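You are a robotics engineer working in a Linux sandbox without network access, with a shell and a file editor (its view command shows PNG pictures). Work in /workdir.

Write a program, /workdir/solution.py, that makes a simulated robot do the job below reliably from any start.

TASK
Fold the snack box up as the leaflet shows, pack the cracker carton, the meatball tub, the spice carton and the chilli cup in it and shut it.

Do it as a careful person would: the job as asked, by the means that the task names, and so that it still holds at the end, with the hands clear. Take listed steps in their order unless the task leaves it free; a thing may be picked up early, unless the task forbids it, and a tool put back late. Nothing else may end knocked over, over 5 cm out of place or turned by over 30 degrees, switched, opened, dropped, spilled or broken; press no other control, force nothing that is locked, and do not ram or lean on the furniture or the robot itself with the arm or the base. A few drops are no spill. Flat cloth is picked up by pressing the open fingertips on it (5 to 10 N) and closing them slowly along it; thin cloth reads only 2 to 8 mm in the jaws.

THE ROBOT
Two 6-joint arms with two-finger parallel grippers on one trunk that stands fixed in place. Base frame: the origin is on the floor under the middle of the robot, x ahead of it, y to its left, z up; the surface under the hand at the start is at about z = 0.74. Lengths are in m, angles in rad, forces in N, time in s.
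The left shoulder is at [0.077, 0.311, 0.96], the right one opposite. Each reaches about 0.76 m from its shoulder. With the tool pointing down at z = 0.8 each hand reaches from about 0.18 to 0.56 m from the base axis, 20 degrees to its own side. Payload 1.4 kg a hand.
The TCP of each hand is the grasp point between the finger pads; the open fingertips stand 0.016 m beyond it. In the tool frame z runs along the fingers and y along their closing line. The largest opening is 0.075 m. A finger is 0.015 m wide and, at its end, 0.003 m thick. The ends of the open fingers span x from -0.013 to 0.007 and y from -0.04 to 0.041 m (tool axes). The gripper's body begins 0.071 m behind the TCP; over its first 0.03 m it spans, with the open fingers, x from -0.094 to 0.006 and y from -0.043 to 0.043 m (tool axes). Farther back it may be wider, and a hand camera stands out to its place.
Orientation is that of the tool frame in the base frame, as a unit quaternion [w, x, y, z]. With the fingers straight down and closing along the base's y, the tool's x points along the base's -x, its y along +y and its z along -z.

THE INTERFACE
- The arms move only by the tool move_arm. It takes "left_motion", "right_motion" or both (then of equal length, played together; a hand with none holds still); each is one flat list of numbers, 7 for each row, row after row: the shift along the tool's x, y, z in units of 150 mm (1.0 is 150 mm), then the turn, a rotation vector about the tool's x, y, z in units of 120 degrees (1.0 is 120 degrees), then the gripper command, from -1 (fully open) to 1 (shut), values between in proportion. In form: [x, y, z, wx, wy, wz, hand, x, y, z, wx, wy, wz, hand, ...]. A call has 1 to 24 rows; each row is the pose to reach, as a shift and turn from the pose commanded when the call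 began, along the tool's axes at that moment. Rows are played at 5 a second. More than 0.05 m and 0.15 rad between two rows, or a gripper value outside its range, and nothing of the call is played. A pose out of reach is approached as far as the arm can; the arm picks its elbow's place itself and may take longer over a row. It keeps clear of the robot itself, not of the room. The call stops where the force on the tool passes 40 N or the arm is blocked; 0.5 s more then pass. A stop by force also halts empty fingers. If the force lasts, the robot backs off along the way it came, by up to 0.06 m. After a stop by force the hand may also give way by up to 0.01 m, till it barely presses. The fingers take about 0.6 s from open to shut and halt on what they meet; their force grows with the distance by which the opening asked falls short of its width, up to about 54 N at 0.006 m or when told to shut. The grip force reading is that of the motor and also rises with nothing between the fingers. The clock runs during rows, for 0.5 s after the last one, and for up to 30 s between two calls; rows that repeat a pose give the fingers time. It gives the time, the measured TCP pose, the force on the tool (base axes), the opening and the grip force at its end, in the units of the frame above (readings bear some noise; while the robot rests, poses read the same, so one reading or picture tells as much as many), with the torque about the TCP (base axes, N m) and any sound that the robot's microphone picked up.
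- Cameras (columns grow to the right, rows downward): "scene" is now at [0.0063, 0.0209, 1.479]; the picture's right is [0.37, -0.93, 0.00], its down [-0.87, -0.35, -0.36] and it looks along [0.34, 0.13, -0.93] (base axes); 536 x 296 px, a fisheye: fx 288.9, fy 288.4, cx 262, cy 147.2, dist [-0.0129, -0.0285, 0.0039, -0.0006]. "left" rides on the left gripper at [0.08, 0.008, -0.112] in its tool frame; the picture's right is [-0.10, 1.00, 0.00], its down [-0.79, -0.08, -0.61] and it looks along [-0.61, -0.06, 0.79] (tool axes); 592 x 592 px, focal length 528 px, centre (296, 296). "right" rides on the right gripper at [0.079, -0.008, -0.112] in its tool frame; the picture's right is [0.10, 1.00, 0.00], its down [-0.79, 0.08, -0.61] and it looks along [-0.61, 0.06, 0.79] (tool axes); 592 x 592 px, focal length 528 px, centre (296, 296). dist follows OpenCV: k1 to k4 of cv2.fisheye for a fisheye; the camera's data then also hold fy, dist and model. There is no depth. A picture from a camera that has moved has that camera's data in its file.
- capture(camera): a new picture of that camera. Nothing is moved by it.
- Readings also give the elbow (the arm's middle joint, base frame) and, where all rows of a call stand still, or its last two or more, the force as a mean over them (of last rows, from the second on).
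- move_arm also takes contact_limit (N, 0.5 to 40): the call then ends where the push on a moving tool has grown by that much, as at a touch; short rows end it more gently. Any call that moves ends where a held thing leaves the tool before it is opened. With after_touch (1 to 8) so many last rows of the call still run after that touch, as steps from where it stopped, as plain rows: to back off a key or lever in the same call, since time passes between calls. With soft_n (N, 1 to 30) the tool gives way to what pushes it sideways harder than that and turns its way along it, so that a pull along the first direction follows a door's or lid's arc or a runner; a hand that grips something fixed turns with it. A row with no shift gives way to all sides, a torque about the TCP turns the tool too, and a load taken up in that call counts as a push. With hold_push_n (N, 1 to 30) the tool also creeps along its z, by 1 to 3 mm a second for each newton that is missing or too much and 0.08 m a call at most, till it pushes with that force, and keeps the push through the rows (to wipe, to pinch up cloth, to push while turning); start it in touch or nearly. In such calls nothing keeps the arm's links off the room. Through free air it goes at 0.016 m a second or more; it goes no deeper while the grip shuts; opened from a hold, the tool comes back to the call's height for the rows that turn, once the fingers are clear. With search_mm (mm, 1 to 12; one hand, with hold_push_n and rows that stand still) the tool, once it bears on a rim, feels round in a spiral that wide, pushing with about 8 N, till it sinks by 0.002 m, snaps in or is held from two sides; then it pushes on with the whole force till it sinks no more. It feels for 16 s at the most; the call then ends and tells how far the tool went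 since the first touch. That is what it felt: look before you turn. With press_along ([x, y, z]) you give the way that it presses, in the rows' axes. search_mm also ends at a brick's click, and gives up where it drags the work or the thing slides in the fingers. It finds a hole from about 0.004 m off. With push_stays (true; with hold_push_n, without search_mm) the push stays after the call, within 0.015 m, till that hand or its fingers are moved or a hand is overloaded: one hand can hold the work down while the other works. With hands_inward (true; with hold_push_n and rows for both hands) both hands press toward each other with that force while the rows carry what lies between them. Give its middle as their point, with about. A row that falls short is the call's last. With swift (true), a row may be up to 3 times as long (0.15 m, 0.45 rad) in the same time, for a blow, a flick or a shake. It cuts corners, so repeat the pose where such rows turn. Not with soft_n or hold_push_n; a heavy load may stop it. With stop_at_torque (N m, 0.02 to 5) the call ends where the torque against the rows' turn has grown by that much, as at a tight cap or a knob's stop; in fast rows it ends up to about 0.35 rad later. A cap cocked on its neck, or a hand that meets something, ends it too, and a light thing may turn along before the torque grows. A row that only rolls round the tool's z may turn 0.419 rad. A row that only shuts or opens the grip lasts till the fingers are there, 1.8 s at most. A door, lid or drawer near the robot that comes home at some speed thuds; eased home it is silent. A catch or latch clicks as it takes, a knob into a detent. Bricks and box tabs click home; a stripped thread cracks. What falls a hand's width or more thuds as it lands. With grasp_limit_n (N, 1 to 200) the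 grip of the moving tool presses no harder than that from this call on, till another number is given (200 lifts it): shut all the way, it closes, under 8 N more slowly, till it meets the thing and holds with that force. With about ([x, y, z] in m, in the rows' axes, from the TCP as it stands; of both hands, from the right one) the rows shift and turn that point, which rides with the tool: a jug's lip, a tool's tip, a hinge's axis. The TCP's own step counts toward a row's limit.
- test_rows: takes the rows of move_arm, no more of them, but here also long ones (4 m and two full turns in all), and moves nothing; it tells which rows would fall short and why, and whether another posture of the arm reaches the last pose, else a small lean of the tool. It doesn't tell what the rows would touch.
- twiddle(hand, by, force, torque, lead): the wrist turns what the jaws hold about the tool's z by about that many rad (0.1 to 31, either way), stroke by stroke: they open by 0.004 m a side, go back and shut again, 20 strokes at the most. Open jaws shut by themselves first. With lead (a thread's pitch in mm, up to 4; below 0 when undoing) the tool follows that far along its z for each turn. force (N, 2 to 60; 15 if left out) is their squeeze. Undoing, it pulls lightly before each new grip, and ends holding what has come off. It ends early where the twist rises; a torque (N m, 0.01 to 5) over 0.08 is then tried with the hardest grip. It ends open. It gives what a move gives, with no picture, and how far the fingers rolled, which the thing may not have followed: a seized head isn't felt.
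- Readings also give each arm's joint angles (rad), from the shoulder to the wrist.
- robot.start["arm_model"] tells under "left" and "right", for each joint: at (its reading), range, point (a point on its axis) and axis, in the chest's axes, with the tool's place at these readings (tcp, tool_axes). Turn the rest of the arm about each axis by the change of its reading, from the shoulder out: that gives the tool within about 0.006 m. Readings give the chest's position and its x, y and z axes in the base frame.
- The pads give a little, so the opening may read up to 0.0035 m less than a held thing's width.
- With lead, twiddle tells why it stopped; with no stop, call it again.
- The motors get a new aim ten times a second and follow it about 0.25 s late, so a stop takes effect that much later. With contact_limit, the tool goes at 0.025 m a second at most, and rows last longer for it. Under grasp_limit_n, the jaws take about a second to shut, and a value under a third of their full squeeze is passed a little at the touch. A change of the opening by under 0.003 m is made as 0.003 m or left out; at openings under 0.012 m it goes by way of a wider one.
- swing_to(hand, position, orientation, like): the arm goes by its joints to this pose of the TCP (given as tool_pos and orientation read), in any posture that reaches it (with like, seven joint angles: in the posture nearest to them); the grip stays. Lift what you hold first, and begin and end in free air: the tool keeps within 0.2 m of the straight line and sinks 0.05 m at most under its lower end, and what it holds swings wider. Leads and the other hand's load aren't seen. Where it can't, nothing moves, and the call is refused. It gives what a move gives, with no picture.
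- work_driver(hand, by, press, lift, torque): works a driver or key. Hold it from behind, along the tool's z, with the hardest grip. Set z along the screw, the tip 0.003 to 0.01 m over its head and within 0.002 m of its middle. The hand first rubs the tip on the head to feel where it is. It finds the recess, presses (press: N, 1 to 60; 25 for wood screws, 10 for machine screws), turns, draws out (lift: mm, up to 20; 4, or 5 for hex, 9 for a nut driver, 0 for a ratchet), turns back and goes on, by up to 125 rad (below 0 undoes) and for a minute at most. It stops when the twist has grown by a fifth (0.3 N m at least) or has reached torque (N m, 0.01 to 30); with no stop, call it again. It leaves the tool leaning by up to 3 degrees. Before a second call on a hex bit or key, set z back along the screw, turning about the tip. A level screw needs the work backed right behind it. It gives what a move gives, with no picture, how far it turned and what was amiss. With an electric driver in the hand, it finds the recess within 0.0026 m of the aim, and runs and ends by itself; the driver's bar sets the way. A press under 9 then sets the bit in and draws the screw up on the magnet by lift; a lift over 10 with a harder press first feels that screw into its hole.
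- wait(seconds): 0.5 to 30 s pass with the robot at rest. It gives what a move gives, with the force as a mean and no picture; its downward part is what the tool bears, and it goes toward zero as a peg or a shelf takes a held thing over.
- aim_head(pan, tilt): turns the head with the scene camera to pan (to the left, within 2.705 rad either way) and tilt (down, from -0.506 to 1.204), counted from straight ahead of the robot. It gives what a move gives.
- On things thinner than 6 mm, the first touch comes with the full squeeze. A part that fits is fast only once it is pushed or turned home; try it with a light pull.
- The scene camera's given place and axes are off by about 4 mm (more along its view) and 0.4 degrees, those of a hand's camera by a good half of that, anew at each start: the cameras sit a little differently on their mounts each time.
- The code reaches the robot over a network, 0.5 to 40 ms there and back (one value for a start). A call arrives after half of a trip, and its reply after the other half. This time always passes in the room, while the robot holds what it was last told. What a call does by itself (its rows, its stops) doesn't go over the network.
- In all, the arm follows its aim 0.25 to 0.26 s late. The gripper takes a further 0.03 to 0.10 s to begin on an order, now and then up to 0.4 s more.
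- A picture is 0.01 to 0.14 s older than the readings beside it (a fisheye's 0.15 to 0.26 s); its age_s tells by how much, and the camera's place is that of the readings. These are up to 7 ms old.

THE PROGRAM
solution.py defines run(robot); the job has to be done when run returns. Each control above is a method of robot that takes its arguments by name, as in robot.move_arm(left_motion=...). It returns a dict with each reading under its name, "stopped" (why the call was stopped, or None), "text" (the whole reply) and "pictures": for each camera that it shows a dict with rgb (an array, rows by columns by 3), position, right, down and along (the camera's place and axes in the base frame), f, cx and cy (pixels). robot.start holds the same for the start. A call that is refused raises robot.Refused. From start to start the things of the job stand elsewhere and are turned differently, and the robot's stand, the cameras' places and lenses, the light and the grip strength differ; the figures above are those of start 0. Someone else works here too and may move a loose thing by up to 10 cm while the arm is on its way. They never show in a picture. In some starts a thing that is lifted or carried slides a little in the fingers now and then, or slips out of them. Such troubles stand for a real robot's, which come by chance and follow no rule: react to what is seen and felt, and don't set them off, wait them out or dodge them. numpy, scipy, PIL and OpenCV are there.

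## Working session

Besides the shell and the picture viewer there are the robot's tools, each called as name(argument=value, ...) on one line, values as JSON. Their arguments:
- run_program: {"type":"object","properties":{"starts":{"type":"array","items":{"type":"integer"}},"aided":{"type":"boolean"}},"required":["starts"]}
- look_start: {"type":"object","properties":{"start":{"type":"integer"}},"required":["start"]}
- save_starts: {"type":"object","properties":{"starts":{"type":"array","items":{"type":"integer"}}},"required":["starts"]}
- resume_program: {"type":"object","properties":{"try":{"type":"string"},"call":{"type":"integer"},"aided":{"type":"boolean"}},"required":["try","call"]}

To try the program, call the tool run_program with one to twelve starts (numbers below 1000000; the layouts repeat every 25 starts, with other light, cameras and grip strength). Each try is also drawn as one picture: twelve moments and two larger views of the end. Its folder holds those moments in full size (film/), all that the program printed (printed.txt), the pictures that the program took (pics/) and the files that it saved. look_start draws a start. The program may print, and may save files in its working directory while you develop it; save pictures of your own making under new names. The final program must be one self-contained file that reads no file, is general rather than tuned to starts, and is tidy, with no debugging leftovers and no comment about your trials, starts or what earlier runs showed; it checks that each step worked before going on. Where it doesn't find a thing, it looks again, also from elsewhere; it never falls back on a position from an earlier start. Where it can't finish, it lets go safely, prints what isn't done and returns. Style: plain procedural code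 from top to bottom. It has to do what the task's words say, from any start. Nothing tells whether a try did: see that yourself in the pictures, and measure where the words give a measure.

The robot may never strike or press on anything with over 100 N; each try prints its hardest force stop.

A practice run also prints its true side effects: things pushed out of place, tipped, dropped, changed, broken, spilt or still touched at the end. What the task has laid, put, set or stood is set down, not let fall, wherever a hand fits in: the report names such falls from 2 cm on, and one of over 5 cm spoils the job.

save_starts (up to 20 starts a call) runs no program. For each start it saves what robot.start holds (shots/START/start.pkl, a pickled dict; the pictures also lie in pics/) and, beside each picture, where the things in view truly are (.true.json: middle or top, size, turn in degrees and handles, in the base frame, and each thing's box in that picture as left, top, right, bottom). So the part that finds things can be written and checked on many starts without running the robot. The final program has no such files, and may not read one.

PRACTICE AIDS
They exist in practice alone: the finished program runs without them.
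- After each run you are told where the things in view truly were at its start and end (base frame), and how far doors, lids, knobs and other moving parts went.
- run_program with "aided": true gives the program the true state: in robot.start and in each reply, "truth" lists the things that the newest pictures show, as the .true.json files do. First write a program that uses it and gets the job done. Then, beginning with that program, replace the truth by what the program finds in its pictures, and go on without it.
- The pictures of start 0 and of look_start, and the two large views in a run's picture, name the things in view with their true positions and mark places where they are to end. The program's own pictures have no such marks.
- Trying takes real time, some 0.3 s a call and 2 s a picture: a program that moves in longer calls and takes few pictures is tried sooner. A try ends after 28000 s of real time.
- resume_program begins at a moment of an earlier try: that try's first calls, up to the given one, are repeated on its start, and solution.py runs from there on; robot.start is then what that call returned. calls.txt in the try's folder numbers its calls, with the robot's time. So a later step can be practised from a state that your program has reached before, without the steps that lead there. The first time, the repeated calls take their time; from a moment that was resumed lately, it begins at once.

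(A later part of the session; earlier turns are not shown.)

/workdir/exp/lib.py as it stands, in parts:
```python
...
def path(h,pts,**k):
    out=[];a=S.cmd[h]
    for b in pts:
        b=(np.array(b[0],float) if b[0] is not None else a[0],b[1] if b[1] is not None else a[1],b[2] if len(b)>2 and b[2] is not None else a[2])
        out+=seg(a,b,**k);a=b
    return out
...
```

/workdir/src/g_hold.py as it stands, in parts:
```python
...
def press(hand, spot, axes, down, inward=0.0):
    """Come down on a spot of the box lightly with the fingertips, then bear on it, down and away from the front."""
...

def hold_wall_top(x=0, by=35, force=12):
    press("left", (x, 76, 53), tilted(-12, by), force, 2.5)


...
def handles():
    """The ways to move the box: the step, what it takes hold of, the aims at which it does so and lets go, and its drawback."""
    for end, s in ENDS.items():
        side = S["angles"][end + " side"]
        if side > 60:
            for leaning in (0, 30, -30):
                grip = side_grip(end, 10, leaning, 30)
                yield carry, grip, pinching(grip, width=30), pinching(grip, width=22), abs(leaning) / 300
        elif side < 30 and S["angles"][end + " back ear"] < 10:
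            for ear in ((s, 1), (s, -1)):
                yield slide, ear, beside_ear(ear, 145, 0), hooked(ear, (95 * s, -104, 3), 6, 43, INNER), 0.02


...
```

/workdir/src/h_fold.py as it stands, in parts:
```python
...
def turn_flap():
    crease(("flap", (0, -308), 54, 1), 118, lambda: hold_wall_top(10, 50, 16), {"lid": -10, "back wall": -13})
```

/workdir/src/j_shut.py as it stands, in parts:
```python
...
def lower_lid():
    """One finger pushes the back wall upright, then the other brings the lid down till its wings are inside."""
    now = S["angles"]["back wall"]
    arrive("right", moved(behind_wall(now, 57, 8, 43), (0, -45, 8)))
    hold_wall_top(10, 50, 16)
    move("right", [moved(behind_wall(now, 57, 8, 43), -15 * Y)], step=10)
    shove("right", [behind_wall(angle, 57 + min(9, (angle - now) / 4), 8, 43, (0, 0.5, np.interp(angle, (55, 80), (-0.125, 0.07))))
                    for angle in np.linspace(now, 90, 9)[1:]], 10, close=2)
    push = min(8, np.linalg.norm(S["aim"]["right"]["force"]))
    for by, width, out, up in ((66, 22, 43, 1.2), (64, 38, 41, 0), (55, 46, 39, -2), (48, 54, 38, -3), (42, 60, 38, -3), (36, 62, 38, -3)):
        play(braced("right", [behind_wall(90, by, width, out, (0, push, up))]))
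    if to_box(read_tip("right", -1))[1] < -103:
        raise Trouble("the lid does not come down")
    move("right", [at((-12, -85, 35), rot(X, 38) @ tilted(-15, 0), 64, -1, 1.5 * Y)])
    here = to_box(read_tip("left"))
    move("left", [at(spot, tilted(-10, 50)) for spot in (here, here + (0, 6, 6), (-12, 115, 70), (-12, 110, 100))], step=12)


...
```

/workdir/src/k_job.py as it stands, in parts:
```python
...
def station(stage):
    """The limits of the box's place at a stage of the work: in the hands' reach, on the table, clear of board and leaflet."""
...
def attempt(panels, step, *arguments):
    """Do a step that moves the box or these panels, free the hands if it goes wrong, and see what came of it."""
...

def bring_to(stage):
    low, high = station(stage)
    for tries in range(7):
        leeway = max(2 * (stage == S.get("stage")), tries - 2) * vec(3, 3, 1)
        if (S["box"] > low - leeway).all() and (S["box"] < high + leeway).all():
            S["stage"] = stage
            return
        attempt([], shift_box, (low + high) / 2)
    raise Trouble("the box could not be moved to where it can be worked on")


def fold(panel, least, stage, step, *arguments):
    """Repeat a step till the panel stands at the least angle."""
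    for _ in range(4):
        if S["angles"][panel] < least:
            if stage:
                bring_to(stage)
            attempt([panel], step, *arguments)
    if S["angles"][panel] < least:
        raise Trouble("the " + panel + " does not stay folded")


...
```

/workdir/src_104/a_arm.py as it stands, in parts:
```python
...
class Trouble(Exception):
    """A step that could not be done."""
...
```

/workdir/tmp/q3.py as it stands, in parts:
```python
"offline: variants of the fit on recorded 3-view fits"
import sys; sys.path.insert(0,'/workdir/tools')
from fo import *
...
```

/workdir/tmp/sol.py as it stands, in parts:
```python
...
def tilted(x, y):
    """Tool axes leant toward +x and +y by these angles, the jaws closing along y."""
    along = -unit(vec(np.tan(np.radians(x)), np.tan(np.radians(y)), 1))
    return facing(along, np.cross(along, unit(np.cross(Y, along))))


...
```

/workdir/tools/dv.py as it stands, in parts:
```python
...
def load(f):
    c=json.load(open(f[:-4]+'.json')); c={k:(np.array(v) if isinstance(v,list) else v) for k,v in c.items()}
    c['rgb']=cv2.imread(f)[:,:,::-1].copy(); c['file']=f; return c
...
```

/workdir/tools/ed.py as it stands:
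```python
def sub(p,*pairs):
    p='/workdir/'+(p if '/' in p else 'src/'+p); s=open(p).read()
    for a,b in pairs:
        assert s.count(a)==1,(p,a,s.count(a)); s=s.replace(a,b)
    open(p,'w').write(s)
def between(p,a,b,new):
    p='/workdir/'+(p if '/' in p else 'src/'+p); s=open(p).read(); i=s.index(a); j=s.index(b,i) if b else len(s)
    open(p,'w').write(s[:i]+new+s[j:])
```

View /workdir/runs/109_start12/film.png

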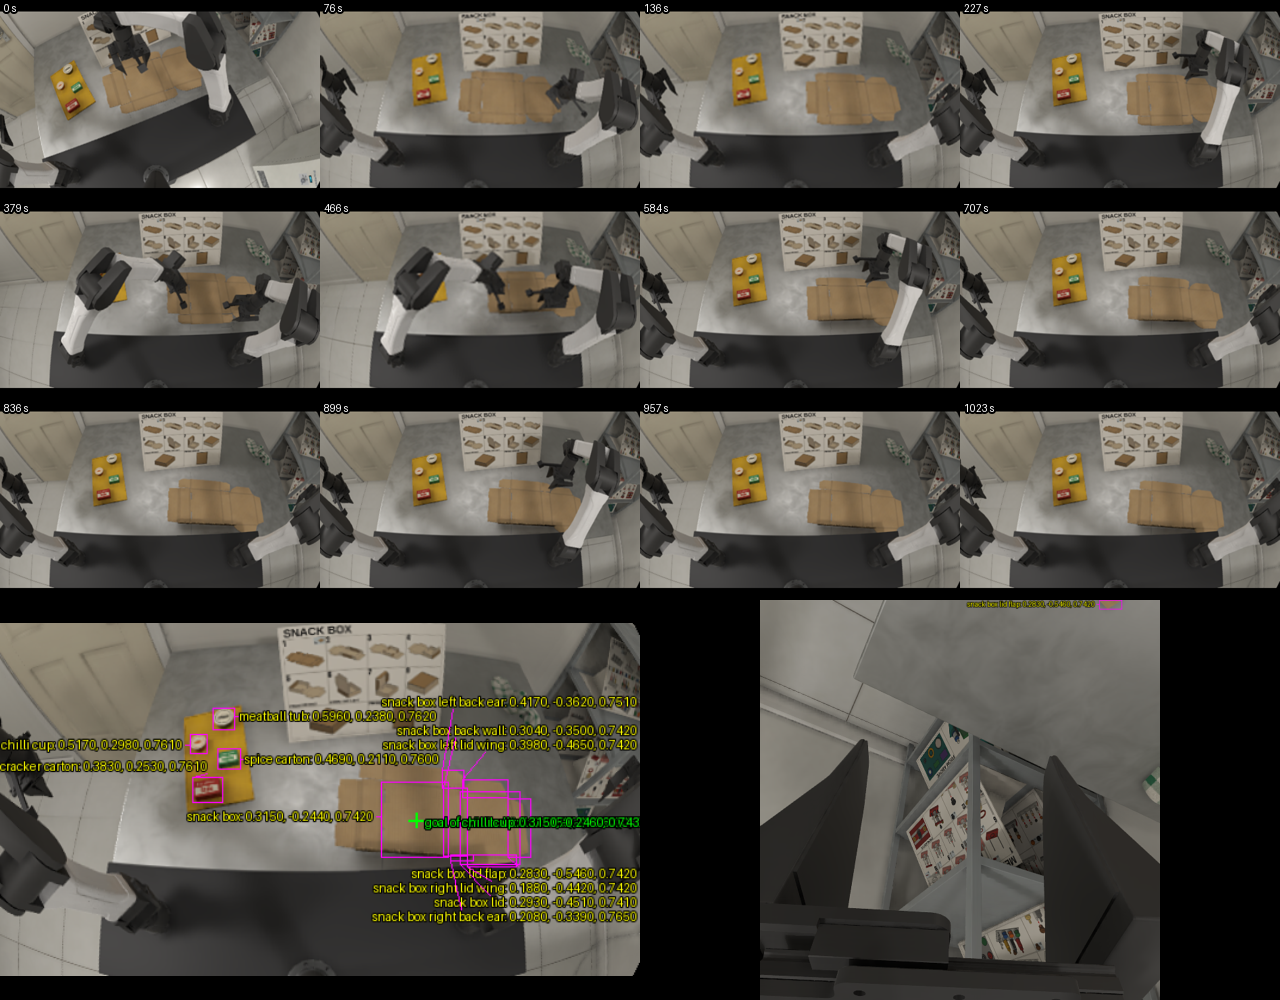

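```bash
cd /workdir && cat > tmp/q4.py <<'E'
import re,glob,pickle,sys
import numpy as np
np.set_printoptions(precision=1,suppress=True,linewidth=200)
for d in sorted(glob.glob('runs/10[689]_*')):
    try: txt=open(d+'/log.txt').read(); L=pickle.load(open(d+'/log.pkl','rb'))
    except Exception: continue
    out=[]
    for m in re.finditer(r'# (\d+) shift_box \[([^\]]*)\] (Trying again[^\n]*\n)?(?:\s*>>[^\n]*\n)*(\d+) t=.*?box (-?\d+) (-?\d+) y(-?\d+)',txt):
        n0,n1=int(m[1]),int(m[4]); tgt=np.array(m[2].split(),float); got=np.array([m[5],m[6],m[7]],float)
        E=[e for e in L if n0<e['n']<=n1]
        w=' '.join(e['where'] for e in E); kind='slide' if 'slide' in w else 'carry'
        hs=[e for e in E if 'hands' in e and ('catch_ear:119' in e['where'] or 'take:14' in e['where'])]
        if not hs: out.append(kind+' fail'); continue
        h=hs[-1]['hands']['right']; x=min((h[1][0],h[2][0]),key=abs)
        out.append('%s%s x%.0f %s'%(kind[0],'F' if x>0 else 'N',abs(x),(got-tgt).astype(int)))
    print(d[5:],'; '.join(out))
E
python3 tmp/q4.py
```

```text
106_start15 
106_start18 
106_start23 
106_start5 
106_start8 
106_start9 
108_start28 sN x95 [-14  27   2]; sN x94 [ 2 12  0]; cN x95 [3 7 1]; cF x96 [-2  6  0]; cF x88 [ 2 12  1]; cF x87 [-2 10  0]; cF x86 [1 7 0]
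108_start31 sF x91 [-3  8  0]; cN x95 [3 6 0]; cF x96 [5 7 0]; cF x93 [ 7 12  2]; cF x91 [ 5  6 -1]; cF x91 [12  8 -1]; cF x92 [ 8 20  0]; cF x101 [-12  98  -8]; cF x91 [ 3 14  0]; cF x92 [ 5 14  1]; cF x89 [ 5  7 -1]
108_start34 sN x93 [-1  3  0]; cN x95 [-1  0  0]; cF x96 [-1 -2  0]; cF x92 [3 5 1]; cF x91 [ 0  1 -1]; cF x92 [ 6  2 -2]
108_start35 sF x90 [-10  -4   0]; cN x96 [-2 -6  1]; cF x96 [-1 -6  0]; cF x89 [ 0 -3  1]; cF x90 [ 2 -9  0]
108_start36 sN x98 [ 2 -4  0]; cN x95 [ 2 -5  0]; cF x95 [ 1 -8  0]; cF x90 [ 2 -1  1]
108_start48 sF x93 [-6  1  0]; cN x95 [ 5 -2  1]; cF x96 [ 2 -7  0]; cF x90 [ 4 -2  1]; cF x91 [ 4 -4  0]; cF x85 [ 2 -5  0]
109_start12 sF x93 [-16  -1  -1]; sF x90 [-16  -4   0]; sF x87 [-20  -4  -1]; sF x91 [-12  -5   0]; sF x87 [-15  -3   0]; sF x91 [-18  -4   0]; sF x91 [-15  -3   0]; sF x92 [-17  -5   0]; slide fail; slide fail; slide fail; slide fail; slide fail; slide fail; slide fail
109_start13 sF x91 [-6  0  0]; cN x96 [ 6 -3  0]; cF x95 [ 4 -3 -1]; cF x91 [6 2 0]; cF x91 [ 4 -1 -1]; cF x93 [9 4 0]; cF x91 [ 9 -2 -1]
109_start14 sN x92 [-2  4  0]; cN x95 [ 3 -4  0]; cF x95 [-2 -1 -1]; cF x91 [2 1 0]; cF x89 [ 0 -3  0]; cF x88 [ 5 -2 -1]
109_start31 sF x91 [-4  7  0]; cN x96 [5 5 0]; cF x95 [3 6 0]; cF x90 [ 5 10  1]; cF x91 [ 5  5 -1]; cF x90 [ 7 13  0]; cF x93 [ 7  8 -1]
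109_start35 sF x93 [-6 -3  0]; cN x92 [ 4 -6  0]; cF x96 [  2 -10   0]; cF x89 [ 1 -3  1]; cF x88 [ 2 -6  0]; cF x91 [ 5 -7 -1]
109_start36 sN x98 [-1 -2  0]; cN x93 [ 6 -3  0]; cF x95 [-1 -3  0]; cF x90 [ 4 -2  1]; cF x91 [ 1 -3  0]; cN x92 [ 6 -4 -1]; cF x90 [9 1 0]; cF x89 [ 4 -2  0]
```

```bash
cd /workdir && cat > tmp/e1.py <<'E'
import sys; sys.path.insert(0,'/workdir/tools')
from ed import *
between('k_job.py','def bring_to(stage):','def fold(','''def bring_to(stage):
    """Move the box till it stands where this stage wants it; each try allows for what the last one missed."""
    low, high = station(stage)
    target = middle = (low + high) / 2
    for tries in range(7):
        leeway = max(4 * (stage == S.get("stage")), tries) * vec(3, 3, 1)
        if (S["box"] > low - leeway).all() and (S["box"] < high + leeway).all():
            S["stage"] = stage
            return
        attempt([], shift_box, target)
        miss = target - S["box"]
        target = middle + 0.7 * miss * (abs(miss) < (25, 25, 8)).all()
    raise Trouble("the box could not be moved to where it can be worked on")


''')
sub('g_hold.py',('elif side < 30 and','elif side < 10 and'))
E
python3 tmp/e1.py; grep -h "lift_side\|raise_side" runs/10[689]_*/log.txt | grep -o "S[fn]=[0-9]*" | sort | uniq -c | sort -k2,2 | awk '{printf "%s:%s ",$2,$1}'; echo; python3 tools/lv.py 109 31 840 850 "BW,L" l | cut -c1-200
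```

```text
Sf=1:17 Sf=21:4 Sf=22:14 Sf=79:1 Sf=80:16 Sn=15:1 Sn=17:1 Sn=18:2 Sn=19:3 Sn=20:3 Sn=21:5 Sn=22:3 Sn=74:2 Sn=77:1 Sn=78:12 Sn=79:15 Sn=80:23 
841 160>set_jaws: |l -26 61 173 (0 0 -0) F -0.5 0.2 0.6 w75.0 g0 | BW=32 L=38 b 380 -152 3
842 160>swing:110 |l -26 61 174 (0 1 -0) F -0.5 0.2 0.7 w75.0 g0 | BW=32 L=38 b 380 -152 3
844 160>set_jaws: |l -27 62 172 (-1 1 -2) F -0.4 0.2 1.1 w53.9 g0 | BW=32 L=38 b 380 -152 3
845 160>swing:110 |l 10 79 98 w0.0 g0 | BW=32 L=38 b 380 -152 3
846 160>swing:110 |l 10 79 98 (-0 3 -0) F 0.1 -1.4 -0.6 w0.0 g0 | BW=32 L=38 b 380 -152 3
848 160>press:30 |l 7 78 67 (-3 2 -1) F 0.0 0.2 0.0 w0.0 g0 | BW=32 L=38 b 380 -152 3
849 160>press:31 |l 6 78 49 (-4 2 -1) F 0.1 -2.4 -13.3 w0.0 g0 | BW=32 L=38 b 380 -154 3
850 160>press:32 |l 3 89 36 (-3 10 -13) F -0.9 -2.2 -10.9 w0.0 g0 | BW=32 L=38 b 380 -154 3
```

```bash
cd /workdir && cat > tmp/q5.py <<'E'
import re,glob,pickle,sys
import numpy as np
for d in sorted(glob.glob('runs/10[689]_*')):
    try: L=pickle.load(open(d+'/log.pkl','rb'))
    except Exception: continue
    out=[]
    for i,e in enumerate(L):
        if 'hold_wall_top' in e['where'] and e['where'].endswith('press:32') and 'hands' in e and ('lower_lid' in e['where'] or 'turn_flap' in e['where']):
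            a=L[i-1]['hands']['left'][0]; b=e['hands']['left'][0]
            out.append('%s y%.0f z%.0f>y%.0f z%.0f'%('L' if 'lower_lid' in e['where'] else 'F',a[1],a[2],b[1],b[2]))
    print(d[5:],'; '.join(out))
E
python3 tmp/q5.py
```

```text
106_start15 F y74 z52>y73 z52; L y75 z52>y75 z52
106_start18 F y74 z50>y72 z51; L y73 z51>y72 z52
106_start23 
106_start5 F y75 z52>y75 z52; L y77 z52>y78 z52
106_start8 F y75 z49>y74 z50; L y75 z49>y75 z50
106_start9 F y76 z50>y75 z51
108_start28 F y74 z50>y75 z50; L y72 z50>y71 z50
108_start31 F y75 z50>y74 z50; L y75 z50>y75 z50; L y75 z50>y75 z50; L y74 z50>y73 z50; F y76 z50>y75 z50; L y77 z50>y78 z49; L y77 z50>y76 z50
108_start34 F y75 z52>y75 z52; L y74 z52>y74 z52; L y75 z52>y75 z52
108_start35 
108_start36 
108_start48 F y73 z52>y73 z52; L y74 z52>y74 z52
109_start12 
109_start13 F y74 z50>y72 z50; L y75 z51>y74 z52
109_start14 F y72 z51>y72 z52; L y75 z52>y75 z53
109_start31 F y74 z51>y74 z51; L y78 z49>y89 z36; L y77 z49>y78 z49
109_start35 F y76 z52>y76 z52; L y78 z52>y78 z52
109_start36 F y74 z50>y73 z51; L y76 z50>y75 z51
```

```bash
cd /workdir && cat > tmp/e1.py <<'E'
import sys; sys.path.insert(0,'/workdir/tools')
from ed import *
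sub('g_hold.py',('''def hold_wall_top(x=0, by=35, force=12):
    press("left", (x, 76, 53), tilted(-12, by), force, 2.5)
''','''def hold_wall_top():
    """The left hand holds the box down by the top of its rolled front wall."""
    press("left", (0, 75.5, 53), tilted(-12, 35), 12, 2.5)


def hold_under_lid():
    """The same with the hand laid back, out of the lid's way."""
    press("left", (10, 74, 53), tilted(-12, 50), 16, 2.5)
'''))
sub('h_fold.py',('lambda: hold_wall_top(10, 50, 16)','hold_under_lid'))
sub('j_shut.py',('hold_wall_top(10, 50, 16)','hold_under_lid()'))
E
python3 tmp/e1.py; tools/build.sh tmp/sol.py; grep -n "hold_wall_top(" src/*
```

```text
2092 /workdir/tmp/sol.py
src/g_hold.py:52:def hold_wall_top():
```

run_program(starts=[12,16,17,19,20,21,22,24,37,43], aided=true)

```text
start 12: the program ran to its end; ended at 2110 s after 1006 calls; force stops 0; side effects: none; picture: runs/110_start12/film.png
truly, at the start (base frame, m): snack box middle [0.384, -0.107, 0.741], turned 177.0 degrees; cracker carton middle [0.383, 0.253, 0.761], turned 102.0 degrees; snack box inside top [0.384, -0.109, 0.743], turned 177.0 degrees; meatball tub middle [0.596, 0.238, 0.762], turned 102.0 degrees; spice carton middle [0.469, 0.211, 0.76], turned 102.0 degrees; chilli cup middle [0.517, 0.298, 0.761], turned 102.0 degrees; snack box right side middle [0.268, -0.101, 0.741], turned to 0.0 degrees (shut 90.0, open 0.0); snack box front wall middle [0.39, -0.001, 0.741], turned to -0.0 degrees (shut 90.0, open 0.0); snack box right front ear middle [0.274, 0.006, 0.741], turned to -0.0 degrees (shut 90.0, open 0.0); snack box wall top middle [0.392, 0.027, 0.741], turned to -0.0 degrees (shut 90.0, open 0.0); snack box back wall middle [0.379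, -0.213, 0.741], turned to -0.0 degrees (shut 90.0, open 0.0); snack box right back ear middle [0.263, -0.207, 0.741], turned to 0.0 degrees (shut 90.0, open 0.0); snack box inner wall middle [0.393, 0.054, 0.741], turned to 0.0 degrees (shut 90.0, open 0.0); snack box left side middle [0.5, -0.113, 0.741], turned to 0.0 degrees (shut 90.0, open 0.0); snack box left front ear middle [0.506, -0.006, 0.741], turned to -0.0 degrees (shut 90.0, open 0.0); snack box left back ear middle [0.495, -0.219, 0.741], turned to 0.0 degrees (shut 90.0, open 0.0)
truly, at the end (base frame, m): snack box middle [0.356, -0.161, 0.741], turned -175.0 degrees; cracker carton middle [0.32, -0.198, 0.755], turned 94.0 degrees; snack box inside top [0.356, -0.163, 0.743], turned -175.0 degrees; meatball tub middle [0.398, -0.195, 0.756], turned -23.0 degrees; spice carton middle [0.394, -0.132, 0.754], turned 95.0 degrees; chilli cup middle [0.315, -0.132, 0.755], turned 115.0 degrees; goods board middle [0.491, 0.251, 0.746], turned 102.0 degrees; snack box right back ear middle [0.298, -0.244, 0.766], turned to 89.5 degrees (shut 90.0, open 0.0)
truly, parts that move: snack box right side turns from 90 (shut) to 0 (open) degrees: 0 at the start, 0 to 142.7 on the way, 89.7 at the end; snack box front wall turns from 90 (shut) to 0 (open) degrees: -0 at the start, -1.3 to 90.8 on the way, 89.4 at the end; snack box right front ear turns from 90 (shut) to 0 (open) degrees: -0 at the start, -12 to 114.8 on the way, 89.6 at the end; snack box wall top turns from 90 (shut) to 0 (open) degrees: -0 at the start, -0.1 to 97.1 on the way, 85.1 at the end; snack box back wall turns from 90 (shut) to 0 (open) degrees: -0 at the start, -2.3 to 90.6 on the way, 87.6 at the end; snack box right back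 ear turns from 90 (shut) to 0 (open) degrees: 0 at the start, -12.2 to 172 on the way, 89.5 at the end; snack box inner wall turns from 90 (shut) to 0 (open) degrees: 0 at the start, 0 to 108.4 on the way, 94.1 at the end; snack box left side turns from 90 (shut) to 0 (open) degrees: 0 at the start, 0 to 143.1 on the way, 90.2 at the end

start 16: the program ran to its end; ended at 1897 s after 913 calls; force stops 0; side effects: none; picture: runs/110_start16/film.png
truly, at the start (base frame, m): snack box middle [0.37, -0.137, 0.741], turned 173.0 degrees; cracker carton middle [0.556, 0.17, 0.761], turned -83.0 degrees; meatball tub middle [0.346, 0.206, 0.762], turned -83.0 degrees; spice carton middle [0.475, 0.221, 0.76], turned -83.0 degrees; chilli cup middle [0.419, 0.139, 0.761], turned -83.0 degrees; snack box right front ear middle [0.267, -0.017, 0.741], turned to -0.0 degrees (shut 90.0, open 0.0); snack box right side middle [0.254, -0.124, 0.741], turned to -0.0 degrees (shut 90.0, open 0.0); snack box front wall middle [0.382, -0.032, 0.741], turned to -0.0 degrees (shut 90.0, open 0.0); goods board middle [0.449, 0.182, 0.746], turned -83.0 degrees; snack box wall top middle [0.385, -0.004, 0.741], turned to -0.0 degrees (shut 90.0, open 0.0); snack box inner wall middle [0.388, 0.023, 0.741], turned to -0.0 degrees (shut 90.0, open 0.0); snack box right back ear middle [0.242, -0.229, 0.741], turned to 0.0 degrees (shut 90.0, open 0.0); snack box back wall middle [0.357, -0.243, 0.741], turned to -0.0 degrees (shut 90.0, open 0.0); snack box left front ear middle [0.497, -0.044, 0.741], turned to -0.0 degrees (shut 90.0, open 0.0); snack box left side middle [0.485, -0.151, 0.741], turned to 0.0 degrees (shut 90.0, open 0.0); snack box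 right lid wing middle [0.24, -0.334, 0.741], turned to 0.0 degrees (shut 90.0, open 0.0)
truly, at the end (base frame, m): snack box middle [0.371, -0.152, 0.741], turned -177.0 degrees; cracker carton middle [0.334, -0.189, 0.755], turned -86.0 degrees; snack box inside top [0.371, -0.154, 0.743], turned -177.0 degrees; meatball tub middle [0.411, -0.192, 0.756], turned -132.0 degrees; spice carton middle [0.41, -0.126, 0.754], turned -176.0 degrees; chilli cup middle [0.332, -0.126, 0.755], turned -132.0 degrees
truly, parts that move: snack box right front ear turns from 90 (shut) to 0 (open) degrees: -0 at the start, -13.3 to 115.4 on the way, 89.6 at the end; snack box right side turns from 90 (shut) to 0 (open) degrees: -0 at the start, -0 to 143.2 on the way, 89.7 at the end; snack box front wall turns from 90 (shut) to 0 (open) degrees: -0 at the start, -0.1 to 90.6 on the way, 89.4 at the end; snack box wall top turns from 90 (shut) to 0 (open) degrees: -0 at the start, -0.1 to 97 on the way, 83.8 at the end; snack box inner wall turns from 90 (shut) to 0 (open) degrees: -0 at the start, -0 to 109 on the way, 95.3 at the end; snack box right back ear turns from 90 (shut) to 0 (open) degrees: 0 at the start, -13.5 to 172 on the way, 89.6 at the end; snack box back wall turns from 90 (shut) to 0 (open) degrees: -0 at the start, -2.3 to 90.6 on the way, 87.6 at the end; snack box left front ear turns from 90 (shut) to 0 (open) degrees: -0 at the start, -12.2 to 116.4 on the way, 89.6 at the end

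start 17: the program ran to its end; ended at 1896 s after 911 calls; force stops 0; side effects: none; picture: runs/110_start17/film.png
truly, at the start (base frame, m): snack box middle [0.393, -0.135, 0.741], turned 160.0 degrees; cracker carton middle [0.394, 0.13, 0.761], turned 150.0 degrees; snack box inside top [0.392, -0.137, 0.743], turned 160.0 degrees; meatball tub middle [0.547, 0.278, 0.762], turned 150.0 degrees; spice carton middle [0.483, 0.165, 0.76], turned 150.0 degrees; chilli cup middle [0.45, 0.259, 0.761], turned 150.0 degrees; snack box right side middle [0.284, -0.095, 0.741], turned to -0.0 degrees (shut 90.0, open 0.0); snack box right front ear middle [0.321, 0.006, 0.741], turned to -0.0 degrees (shut 90.0, open 0.0); snack box front wall middle [0.429, -0.035, 0.741], turned to -0.0 degrees (shut 90.0, open 0.0); snack box right back ear middle [0.248, -0.194, 0.741], turned to 0.0 degrees (shut 90.0, open 0.0); goods board middle [0.467, 0.209, 0.746], turned 150.0 degrees; snack box wall top middle [0.439, -0.009, 0.741], turned to -0.0 degrees (shut 90.0, open 0.0); snack box back wall middle [0.356, -0.235, 0.741], turned to -0.0 degrees (shut 90.0, open 0.0); snack box inner wall middle [0.448, 0.017, 0.741], turned to -0.0 degrees (shut 90.0, open 0.0); snack box left side middle [0.502, -0.175, 0.741], turned to 0.0 degrees (shut 90.0, open 0.0); snack box left front ear middle [0.539, -0.074, 0.741], turned to -0.0 degrees (shut 90.0, open 0.0)
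truly, at the end (base frame, m): snack box middle [0.375, -0.157, 0.741], turned -177.0 degrees; cracker carton middle [0.337, -0.192, 0.755], turned 94.0 degrees; snack box inside top [0.375, -0.159, 0.743], turned -177.0 degrees; meatball tub middle [0.414, -0.193, 0.756], turned 116.0 degrees; spice carton middle [0.412, -0.128, 0.754], turned 4.0 degrees; chilli cup middle [0.336, -0.13, 0.755], turned 42.0 degrees; goods board middle [0.467, 0.209, 0.746], turned 150.0 degrees; snack box right back ear middle [0.315, -0.239, 0.766], turned to 89.5 degrees (shut 90.0, open 0.0)
truly, parts that move: snack box right side turns from 90 (shut) to 0 (open) degrees: -0 at the start, -0 to 142.9 on the way, 89.7 at the end; snack box right front ear turns from 90 (shut) to 0 (open) degrees: -0 at the start, -12.6 to 115.3 on the way, 89.6 at the end; snack box front wall turns from 90 (shut) to 0 (open) degrees: -0 at the start, -1 to 91 on the way, 89.4 at the end; snack box right back ear turns from 90 (shut) to 0 (open) degrees: 0 at the start, -12.8 to 172 on the way, 89.5 at the end; snack box wall top turns from 90 (shut) to 0 (open) degrees: -0 at the start, -0.1 to 97 on the way, 85.6 at the end; snack box back wall turns from 90 (shut) to 0 (open) degrees: -0 at the start, -2.5 to 90.6 on the way, 87.6 at the end; snack box inner wall turns from 90 (shut) to 0 (open) degrees: -0 at the start, -0 to 108.6 on the way, 93.6 at the end; snack box left side turns from 90 (shut) to 0 (open) degrees: 0 at the start, -0.1 to 143.7 on the way, 89.7 at the end

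start 19: the program ran to its end; ended at 17 s after 12 calls; force stops 0; side effects: none; picture: runs/110_start19/film.png
truly, at the start (base frame, m): snack box middle [0.282, -0.237, 0.741], turned 164.0 degrees; cracker carton middle [0.384, 0.095, 0.761], turned 100.0 degrees; snack box inside top [0.282, -0.238, 0.743], turned 164.0 degrees; meatball tub middle [0.596, 0.07, 0.762], turned 100.0 degrees; spice carton middle [0.468, 0.048, 0.76], turned 100.0 degrees; chilli cup middle [0.52, 0.133, 0.761], turned 100.0 degrees; snack box front wall middle [0.311, -0.134, 0.741], turned to -0.0 degrees (shut 90.0, open 0.0); snack box left front ear middle [0.423, -0.164, 0.741], turned to -0.0 degrees (shut 90.0, open 0.0); snack box wall top middle [0.318, -0.107, 0.741], turned to -0.0 degrees (shut 90.0, open 0.0); snack box left side middle [0.394, -0.268, 0.741], turned to 0.0 degrees (shut 90.0, open 0.0); snack box inner wall middle [0.326, -0.081, 0.741], turned to -0.0 degrees (shut 90.0, open 0.0); snack box right front ear middle [0.199, -0.102, 0.741], turned to -0.0 degrees (shut 90.0, open 0.0); snack box right side middle [0.17, -0.205, 0.741], turned to -0.0 degrees (shut 90.0, open 0.0); snack box back wall middle [0.254, -0.339, 0.741], turned to -0.0 degrees (shut 90.0, open 0.0); snack box left back ear middle [0.366, -0.37, 0.741], turned to 0.0 degrees (shut 90.0, open 0.0); snack box leaflet middle [0.668, -0.288, 0.873], turned -81.0 degrees
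truly, at the end (base frame, m): snack box middle [0.282, -0.237, 0.741], turned 164.0 degrees; cracker carton middle [0.384, 0.095, 0.761], turned 100.0 degrees; snack box inside top [0.282, -0.238, 0.743], turned 164.0 degrees; meatball tub middle [0.596, 0.07, 0.762], turned 100.0 degrees; spice carton middle [0.468, 0.048, 0.76], turned 100.0 degrees; chilli cup middle [0.52, 0.133, 0.761], turned 100.0 degrees; snack box lid flap middle [0.201, -0.529, 0.741], turned to 0.0 degrees (shut 90.0, open 0.0); snack box lid middle [0.227, -0.436, 0.741], turned to -0.0 degrees (shut 90.0, open 0.0); snack box left lid wing middle [0.328, -0.468, 0.741], turned to 0.0 degrees (shut 90.0, open 0.0); snack box back wall middle [0.254, -0.339, 0.741], turned to -0.0 degrees (shut 90.0, open 0.0); snack box left back ear middle [0.366, -0.37, 0.741], turned to 0.0 degrees (shut 90.0, open 0.0)
truly, parts that move: snack box front wall turns from 90 (shut) to 0 (open) degrees: -0 at the start, -0 to -0 on the way, -0 at the end; snack box left front ear turns from 90 (shut) to 0 (open) degrees: -0 at the start, -0 to -0 on the way, -0 at the end; snack box wall top turns from 90 (shut) to 0 (open) degrees: -0 at the start, -0 to -0 on the way, -0 at the end; snack box left side turns from 90 (shut) to 0 (open) degrees: 0 at the start, 0 to 0 on the way, 0 at the end; snack box inner wall turns from 90 (shut) to 0 (open) degrees: -0 at the start, -0 to -0 on the way, -0 at the end; snack box right front ear turns from 90 (shut) to 0 (open) degrees: -0 at the start, -0 to -0 on the way, -0 at the end; snack box right side turns from 90 (shut) to 0 (open) degrees: -0 at the start, -0 to -0 on the way, -0 at the end; snack box back wall turns from 90 (shut) to 0 (open) degrees: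 -0 at the start, -0 to -0 on the way, -0 at the end

start 20: the program ran to its end; ended at 1853 s after 910 calls; force stops 0; side effects: none; picture: runs/110_start20/film.png
truly, at the start (base frame, m): snack box middle [0.371, -0.254, 0.741], turned -177.0 degrees; cracker carton middle [0.391, 0.024, 0.761], turned 166.0 degrees; snack box inside top [0.371, -0.256, 0.743], turned -177.0 degrees; meatball tub middle [0.5, 0.207, 0.762], turned 166.0 degrees; spice carton middle [0.468, 0.081, 0.76], turned 166.0 degrees; chilli cup middle [0.411, 0.163, 0.761], turned 166.0 degrees; snack box right front ear middle [0.249, -0.153, 0.741], turned to -0.0 degrees (shut 90.0, open 0.0); snack box front wall middle [0.365, -0.148, 0.741], turned to -0.0 degrees (shut 90.0, open 0.0); snack box wall top middle [0.363, -0.12, 0.741], turned to -0.0 degrees (shut 90.0, open 0.0); snack box inner wall middle [0.362, -0.093, 0.741], turned to 0.0 degrees (shut 90.0, open 0.0); snack box right side middle [0.255, -0.26, 0.741], turned to -0.0 degrees (shut 90.0, open 0.0); snack box left front ear middle [0.481, -0.14, 0.741], turned to -0.0 degrees (shut 90.0, open 0.0); snack box left side middle [0.487, -0.248, 0.741], turned to 0.0 degrees (shut 90.0, open 0.0); snack box right back ear middle [0.261, -0.366, 0.741], turned to 0.0 degrees (shut 90.0, open 0.0); snack box back wall middle [0.376, -0.36, 0.741], turned to -0.0 degrees (shut 90.0, open 0.0); snack box left back ear middle [0.492, -0.353, 0.741], turned to 0.0 degrees (shut 90.0, open 0.0)
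truly, at the end (base frame, m): snack box middle [0.375, -0.141, 0.741], turned -176.0 degrees; cracker carton middle [0.34, -0.177, 0.755], turned 94.0 degrees; snack box inside top [0.375, -0.143, 0.743], turned -176.0 degrees; meatball tub middle [0.415, -0.175, 0.756], turned 102.0 degrees; spice carton middle [0.415, -0.115, 0.754], turned 94.0 degrees; chilli cup middle [0.339, -0.118, 0.755], turned 117.0 degrees; snack box right back ear middle [0.316, -0.223, 0.766], turned to 89.5 degrees (shut 90.0, open 0.0)
truly, parts that move: snack box right front ear turns from 90 (shut) to 0 (open) degrees: -0 at the start, -10.6 to 114.8 on the way, 89.6 at the end; snack box front wall turns from 90 (shut) to 0 (open) degrees: -0 at the start, -0.7 to 90.6 on the way, 89.4 at the end; snack box wall top turns from 90 (shut) to 0 (open) degrees: -0 at the start, -0.1 to 97.5 on the way, 88.3 at the end; snack box inner wall turns from 90 (shut) to 0 (open) degrees: 0 at the start, 0 to 108.5 on the way, 90.9 at the end; snack box right side turns from 90 (shut) to 0 (open) degrees: -0 at the start, -0 to 141.9 on the way, 89.7 at the end; snack box left front ear turns from 90 (shut) to 0 (open) degrees: -0 at the start, -11.9 to 115.8 on the way, 89.6 at the end; snack box left side turns from 90 (shut) to 0 (open) degrees: 0 at the start, -0.1 to 142.8 on the way, 89.7 at the end; snack box right back ear turns from 90 (shut) to 0 (open) degrees: 0 at the start, -10.7 to 172 on the way, 89.5 at the end

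start 21: the program ran to its end; ended at 1912 s after 923 calls; force stops 0; side effects: none; picture: runs/110_start21/film.png
truly, at the start (base frame, m): snack box middle [0.438, -0.221, 0.741], turned 169.0 degrees; cracker carton middle [0.441, 0.056, 0.761], turned -162.0 degrees; snack box inside top [0.438, -0.223, 0.743], turned 169.0 degrees; meatball tub middle [0.434, 0.27, 0.762], turned -162.0 degrees; spice carton middle [0.475, 0.146, 0.76], turned -162.0 degrees; chilli cup middle [0.383, 0.185, 0.761], turned -162.0 degrees; snack box right side middle [0.325, -0.198, 0.741], turned to -0.0 degrees (shut 90.0, open 0.0); snack box right front ear middle [0.346, -0.093, 0.741], turned to -0.0 degrees (shut 90.0, open 0.0); snack box front wall middle [0.459, -0.117, 0.741], turned to -0.0 degrees (shut 90.0, open 0.0); snack box right back ear middle [0.304, -0.302, 0.741], turned to 0.0 degrees (shut 90.0, open 0.0); snack box wall top middle [0.465, -0.09, 0.741], turned to -0.0 degrees (shut 90.0, open 0.0); snack box back wall middle [0.417, -0.325, 0.741], turned to -0.0 degrees (shut 90.0, open 0.0); snack box inner wall middle [0.47, -0.063, 0.741], turned to 0.0 degrees (shut 90.0, open 0.0); snack box left side middle [0.552, -0.244, 0.741], turned to 0.0 degrees (shut 90.0, open 0.0); snack box left front ear middle [0.573, -0.139, 0.741], turned to -0.0 degrees (shut 90.0, open 0.0); snack box right lid wing middle [0.293, -0.407, 0.741], turned to 0.0 degrees (shut 90.0, open 0.0)
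truly, at the end (base frame, m): snack box middle [0.373, -0.154, 0.741], turned -177.0 degrees; cracker carton middle [0.337, -0.191, 0.755], turned 93.0 degrees; snack box inside top [0.373, -0.156, 0.743], turned -177.0 degrees; meatball tub middle [0.411, -0.19, 0.756], turned 147.0 degrees; spice carton middle [0.412, -0.131, 0.754], turned 94.0 degrees; chilli cup middle [0.335, -0.132, 0.755], turned 150.0 degrees; snack box right back ear middle [0.313, -0.236, 0.766], turned to 89.5 degrees (shut 90.0, open 0.0)
truly, parts that move: snack box right side turns from 90 (shut) to 0 (open) degrees: -0 at the start, -0 to 141.3 on the way, 89.7 at the end; snack box right front ear turns from 90 (shut) to 0 (open) degrees: -0 at the start, -9.4 to 109 on the way, 89.6 at the end; snack box front wall turns from 90 (shut) to 0 (open) degrees: -0 at the start, -0.5 to 90.6 on the way, 89.4 at the end; snack box right back ear turns from 90 (shut) to 0 (open) degrees: 0 at the start, -9.5 to 172 on the way, 89.5 at the end; snack box wall top turns from 90 (shut) to 0 (open) degrees: -0 at the start, -0.1 to 97.3 on the way, 84.4 at the end; snack box back wall turns from 90 (shut) to 0 (open) degrees: -0 at the start, -2.2 to 90.5 on the way, 87.6 at the end; snack box inner wall turns from 90 (shut) to 0 (open) degrees: 0 at the start, 0 to 106.4 on the way, 94.7 at the end; snack box left side turns from 90 (shut) to 0 (open) degrees: 0 at the start, -0.3 to 143 on the way, 89.7 at the end

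start 22: the program ran to its end; ended at 1974 s after 959 calls; force stops 1, the hardest at 40 N; side effects: none; picture: runs/110_start22/film.png
truly, at the start (base frame, m): snack box middle [0.485, -0.117, 0.741], turned 167.0 degrees; cracker carton middle [0.507, 0.205, 0.761], turned 142.0 degrees; meatball tub middle [0.681, 0.329, 0.762], turned 142.0 degrees; spice carton middle [0.6, 0.227, 0.76], turned 142.0 degrees; chilli cup middle [0.582, 0.325, 0.761], turned 142.0 degrees; snack box right side middle [0.372, -0.091, 0.741], turned to 0.0 degrees (shut 90.0, open 0.0); snack box right front ear middle [0.396, 0.014, 0.741], turned to -0.0 degrees (shut 90.0, open 0.0); snack box right back ear middle [0.349, -0.194, 0.741], turned to 0.0 degrees (shut 90.0, open 0.0); snack box front wall middle [0.509, -0.013, 0.741], turned to -0.0 degrees (shut 90.0, open 0.0); snack box wall top middle [0.515, 0.014, 0.741], turned to -0.0 degrees (shut 90.0, open 0.0); snack box inner wall middle [0.522, 0.041, 0.741], turned to -0.0 degrees (shut 90.0, open 0.0); snack box back wall middle [0.462, -0.22, 0.741], turned to -0.0 degrees (shut 90.0, open 0.0); snack box right lid wing middle [0.335, -0.298, 0.741], turned to 0.0 degrees (shut 90.0, open 0.0); snack box lid middle [0.439, -0.319, 0.741], turned to 0.0 degrees (shut 90.0, open 0.0); snack box left side middle [0.599, -0.143, 0.741], turned to 0.0 degrees (shut 90.0, open 0.0); snack box left front ear middle [0.623, -0.038, 0.741], turned to -0.0 degrees (shut 90.0, open 0.0)
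truly, at the end (base frame, m): snack box middle [0.372, -0.153, 0.741], turned -176.0 degrees; cracker carton middle [0.338, -0.19, 0.755], turned 94.0 degrees; snack box inside top [0.372, -0.154, 0.743], turned -176.0 degrees; meatball tub middle [0.413, -0.191, 0.756], turned 69.0 degrees; spice carton middle [0.412, -0.125, 0.754], turned 97.0 degrees; chilli cup middle [0.334, -0.128, 0.755], turned 109.0 degrees; snack box right back ear middle [0.314, -0.235, 0.765], turned to 89.5 degrees (shut 90.0, open 0.0)
truly, parts that move: snack box right side turns from 90 (shut) to 0 (open) degrees: 0 at the start, 0 to 132.7 on the way, 91.5 at the end; snack box right front ear turns from 90 (shut) to 0 (open) degrees: -0 at the start, -0.4 to 115.7 on the way, 89.6 at the end; snack box right back ear turns from 90 (shut) to 0 (open) degrees: 0 at the start, -2.4 to 172 on the way, 89.5 at the end; snack box front wall turns from 90 (shut) to 0 (open) degrees: -0 at the start, -0.1 to 90.8 on the way, 89.4 at the end; snack box wall top turns from 90 (shut) to 0 (open) degrees: -0 at the start, -0.1 to 97.2 on the way, 92.1 at the end; snack box inner wall turns from 90 (shut) to 0 (open) degrees: -0 at the start, -0 to 109.3 on the way, 87.1 at the end; snack box back wall turns from 90 (shut) to 0 (open) degrees: -0 at the start, -2.3 to 90.6 on the way, 87.6 at the end; snack box right lid wing turns from 90 (shut) to 0 (open) degrees: 0 at the start, 0 to 172 on the way, 90.8 at the end

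start 24: the program ran to its end; ended at 1988 s after 946 calls; force stops 0; side effects: none; picture: runs/110_start24/film.png
truly, at the start (base frame, m): snack box middle [0.42, -0.139, 0.741], turned -168.0 degrees; cracker carton middle [0.324, 0.212, 0.761], turned 93.0 degrees; snack box inside top [0.421, -0.141, 0.743], turned -168.0 degrees; meatball tub middle [0.531, 0.161, 0.762], turned 93.0 degrees; spice carton middle [0.402, 0.155, 0.76], turned 93.0 degrees; chilli cup middle [0.463, 0.233, 0.761], turned 93.0 degrees; goods board middle [0.43, 0.192, 0.746], turned 93.0 degrees; snack box right front ear middle [0.284, -0.059, 0.741], turned to -0.0 degrees (shut 90.0, open 0.0); snack box right side middle [0.307, -0.164, 0.741], turned to 0.0 degrees (shut 90.0, open 0.0); snack box front wall middle [0.398, -0.035, 0.741], turned to -0.0 degrees (shut 90.0, open 0.0); snack box wall top middle [0.392, -0.008, 0.741], turned to -0.0 degrees (shut 90.0, open 0.0); snack box inner wall middle [0.386, 0.019, 0.741], turned to 0.0 degrees (shut 90.0, open 0.0); snack box right back ear middle [0.329, -0.267, 0.741], turned to 0.0 degrees (shut 90.0, open 0.0); snack box back wall middle [0.443, -0.243, 0.741], turned to -0.0 degrees (shut 90.0, open 0.0); snack box left front ear middle [0.511, -0.01, 0.741], turned to -0.0 degrees (shut 90.0, open 0.0); snack box left side middle [0.534, -0.115, 0.741], turned to 0.0 degrees (shut 90.0, open 0.0)
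truly, at the end (base frame, m): snack box middle [0.373, -0.148, 0.741], turned -176.0 degrees; cracker carton middle [0.337, -0.184, 0.755], turned 95.0 degrees; snack box inside top [0.373, -0.15, 0.743], turned -176.0 degrees; meatball tub middle [0.414, -0.184, 0.756], turned 49.0 degrees; spice carton middle [0.412, -0.122, 0.754], turned 4.0 degrees; chilli cup middle [0.334, -0.125, 0.755], turned 30.0 degrees; goods board middle [0.43, 0.192, 0.746], turned 93.0 degrees; snack box right back ear middle [0.315, -0.231, 0.766], turned to 89.5 degrees (shut 90.0, open 0.0)
truly, parts that move: snack box right front ear turns from 90 (shut) to 0 (open) degrees: -0 at the start, -3.5 to 115 on the way, 89.6 at the end; snack box right side turns from 90 (shut) to 0 (open) degrees: 0 at the start, 0 to 137 on the way, 89.7 at the end; snack box front wall turns from 90 (shut) to 0 (open) degrees: -0 at the start, -0.8 to 90.6 on the way, 89.4 at the end; snack box wall top turns from 90 (shut) to 0 (open) degrees: -0 at the start, -0.1 to 97.2 on the way, 85.5 at the end; snack box inner wall turns from 90 (shut) to 0 (open) degrees: 0 at the start, 0 to 108.5 on the way, 93.6 at the end; snack box right back ear turns from 90 (shut) to 0 (open) degrees: 0 at the start, -3.6 to 172 on the way, 89.5 at the end; snack box back wall turns from 90 (shut) to 0 (open) degrees: -0 at the start, -1.5 to 90.5 on the way, 87.6 at the end; snack box left front ear turns from 90 (shut) to 0 (open) degrees: -0 at the start, -12 to 115.8 on the way, 89.6 at the end

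start 37: the program ran to its end; ended at 1955 s after 922 calls; force stops 0; side effects: none; picture: runs/110_start37/film.png
truly, at the start (base frame, m): snack box middle [0.384, -0.107, 0.741], turned 177.0 degrees; cracker carton middle [0.383, 0.253, 0.761], turned 102.0 degrees; snack box inside top [0.384, -0.109, 0.743], turned 177.0 degrees; meatball tub middle [0.596, 0.238, 0.762], turned 102.0 degrees; spice carton middle [0.469, 0.211, 0.76], turned 102.0 degrees; chilli cup middle [0.517, 0.298, 0.761], turned 102.0 degrees; snack box right side middle [0.268, -0.101, 0.741], turned to 0.0 degrees (shut 90.0, open 0.0); snack box right front ear middle [0.274, 0.006, 0.741], turned to -0.0 degrees (shut 90.0, open 0.0); snack box right back ear middle [0.263, -0.207, 0.741], turned to 0.0 degrees (shut 90.0, open 0.0); snack box front wall middle [0.39, -0.001, 0.741], turned to -0.0 degrees (shut 90.0, open 0.0); goods board middle [0.491, 0.251, 0.746], turned 102.0 degrees; snack box wall top middle [0.392, 0.027, 0.741], turned to -0.0 degrees (shut 90.0, open 0.0); snack box back wall middle [0.379, -0.213, 0.741], turned to -0.0 degrees (shut 90.0, open 0.0); snack box inner wall middle [0.393, 0.054, 0.741], turned to 0.0 degrees (shut 90.0, open 0.0); snack box right lid wing middle [0.267, -0.312, 0.741], turned to 0.0 degrees (shut 90.0, open 0.0); snack box left side middle [0.5, -0.113, 0.741], turned to 0.0 degrees (shut 90.0, open 0.0)
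truly, at the end (base frame, m): snack box middle [0.362, -0.159, 0.741], turned -176.0 degrees; cracker carton middle [0.328, -0.192, 0.755], turned 92.0 degrees; snack box inside top [0.362, -0.161, 0.743], turned -176.0 degrees; meatball tub middle [0.407, -0.198, 0.756], turned 95.0 degrees; spice carton middle [0.406, -0.134, 0.754], turned 94.0 degrees; chilli cup middle [0.325, -0.126, 0.755], turned -40.0 degrees; goods board middle [0.491, 0.251, 0.746], turned 102.0 degrees; snack box right back ear middle [0.302, -0.241, 0.766], turned to 89.5 degrees (shut 90.0, open 0.0)
truly, parts that move: snack box right side turns from 90 (shut) to 0 (open) degrees: 0 at the start, 0 to 141.9 on the way, 89.7 at the end; snack box right front ear turns from 90 (shut) to 0 (open) degrees: -0 at the start, -10.4 to 115.2 on the way, 89.6 at the end; snack box right back ear turns from 90 (shut) to 0 (open) degrees: 0 at the start, -10.5 to 172 on the way, 89.5 at the end; snack box front wall turns from 90 (shut) to 0 (open) degrees: -0 at the start, -1.2 to 90.6 on the way, 89.4 at the end; snack box wall top turns from 90 (shut) to 0 (open) degrees: -0 at the start, -0.1 to 97 on the way, 83.9 at the end; snack box back wall turns from 90 (shut) to 0 (open) degrees: -0 at the start, -2.3 to 90.5 on the way, 87.6 at the end; snack box inner wall turns from 90 (shut) to 0 (open) degrees: 0 at the start, 0 to 106.3 on the way, 95.2 at the end; snack box right lid wing turns from 90 (shut) to 0 (open) degrees: 0 at the start, 0 to 170.2 on the way, 88 at the end

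start 43: the program ran to its end; ended at 1841 s after 917 calls; force stops 0; side effects: none; picture: runs/110_start43/film.png
truly, at the start (base frame, m): snack box middle [0.496, -0.228, 0.741], turned 167.0 degrees; cracker carton middle [0.488, 0.103, 0.761], turned 96.0 degrees; snack box inside top [0.495, -0.23, 0.743], turned 167.0 degrees; meatball tub middle [0.698, 0.064, 0.762], turned 96.0 degrees; spice carton middle [0.569, 0.051, 0.76], turned 96.0 degrees; chilli cup middle [0.626, 0.133, 0.761], turned 96.0 degrees; snack box right side middle [0.382, -0.203, 0.741], turned to 0.0 degrees (shut 90.0, open 0.0); snack box right front ear middle [0.406, -0.098, 0.741], turned to -0.0 degrees (shut 90.0, open 0.0); snack box right back ear middle [0.36, -0.307, 0.741], turned to 0.0 degrees (shut 90.0, open 0.0); snack box front wall middle [0.519, -0.125, 0.741], turned to -0.0 degrees (shut 90.0, open 0.0); snack box wall top middle [0.525, -0.098, 0.741], turned to -0.0 degrees (shut 90.0, open 0.0); snack box inner wall middle [0.531, -0.071, 0.741], turned to 0.0 degrees (shut 90.0, open 0.0); snack box back wall middle [0.473, -0.332, 0.741], turned to -0.0 degrees (shut 90.0, open 0.0); snack box right lid wing middle [0.347, -0.411, 0.741], turned to 0.0 degrees (shut 90.0, open 0.0); snack box lid middle [0.451, -0.431, 0.741], turned to 0.0 degrees (shut 90.0, open 0.0); snack box left side middle [0.609, -0.254, 0.741], turned to 0.0 degrees (shut 90.0, open 0.0)
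truly, at the end (base frame, m): snack box middle [0.375, -0.147, 0.741], turned -176.0 degrees; cracker carton middle [0.34, -0.185, 0.755], turned 94.0 degrees; snack box inside top [0.375, -0.149, 0.743], turned -176.0 degrees; meatball tub middle [0.418, -0.185, 0.756], turned 75.0 degrees; spice carton middle [0.414, -0.12, 0.754], turned 5.0 degrees; chilli cup middle [0.338, -0.123, 0.755], turned 47.0 degrees; snack box right back ear middle [0.316, -0.229, 0.766], turned to 89.5 degrees (shut 90.0, open 0.0)
truly, parts that move: snack box right side turns from 90 (shut) to 0 (open) degrees: 0 at the start, 0 to 141.2 on the way, 89.7 at the end; snack box right front ear turns from 90 (shut) to 0 (open) degrees: -0 at the start, -9.2 to 109.2 on the way, 89.6 at the end; snack box right back ear turns from 90 (shut) to 0 (open) degrees: 0 at the start, -9.3 to 172 on the way, 89.5 at the end; snack box front wall turns from 90 (shut) to 0 (open) degrees: -0 at the start, -0.2 to 91.1 on the way, 89.4 at the end; snack box wall top turns from 90 (shut) to 0 (open) degrees: -0 at the start, -0.1 to 97.3 on the way, 86.3 at the end; snack box inner wall turns from 90 (shut) to 0 (open) degrees: 0 at the start, 0 to 109.4 on the way, 93 at the end; snack box back wall turns from 90 (shut) to 0 (open) degrees: -0 at the start, -2.3 to 90.6 on the way, 87.6 at the end; snack box right lid wing turns from 90 (shut) to 0 (open) degrees: 0 at the start, -1.1 to 172 on the way, 91.2 at the end
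```

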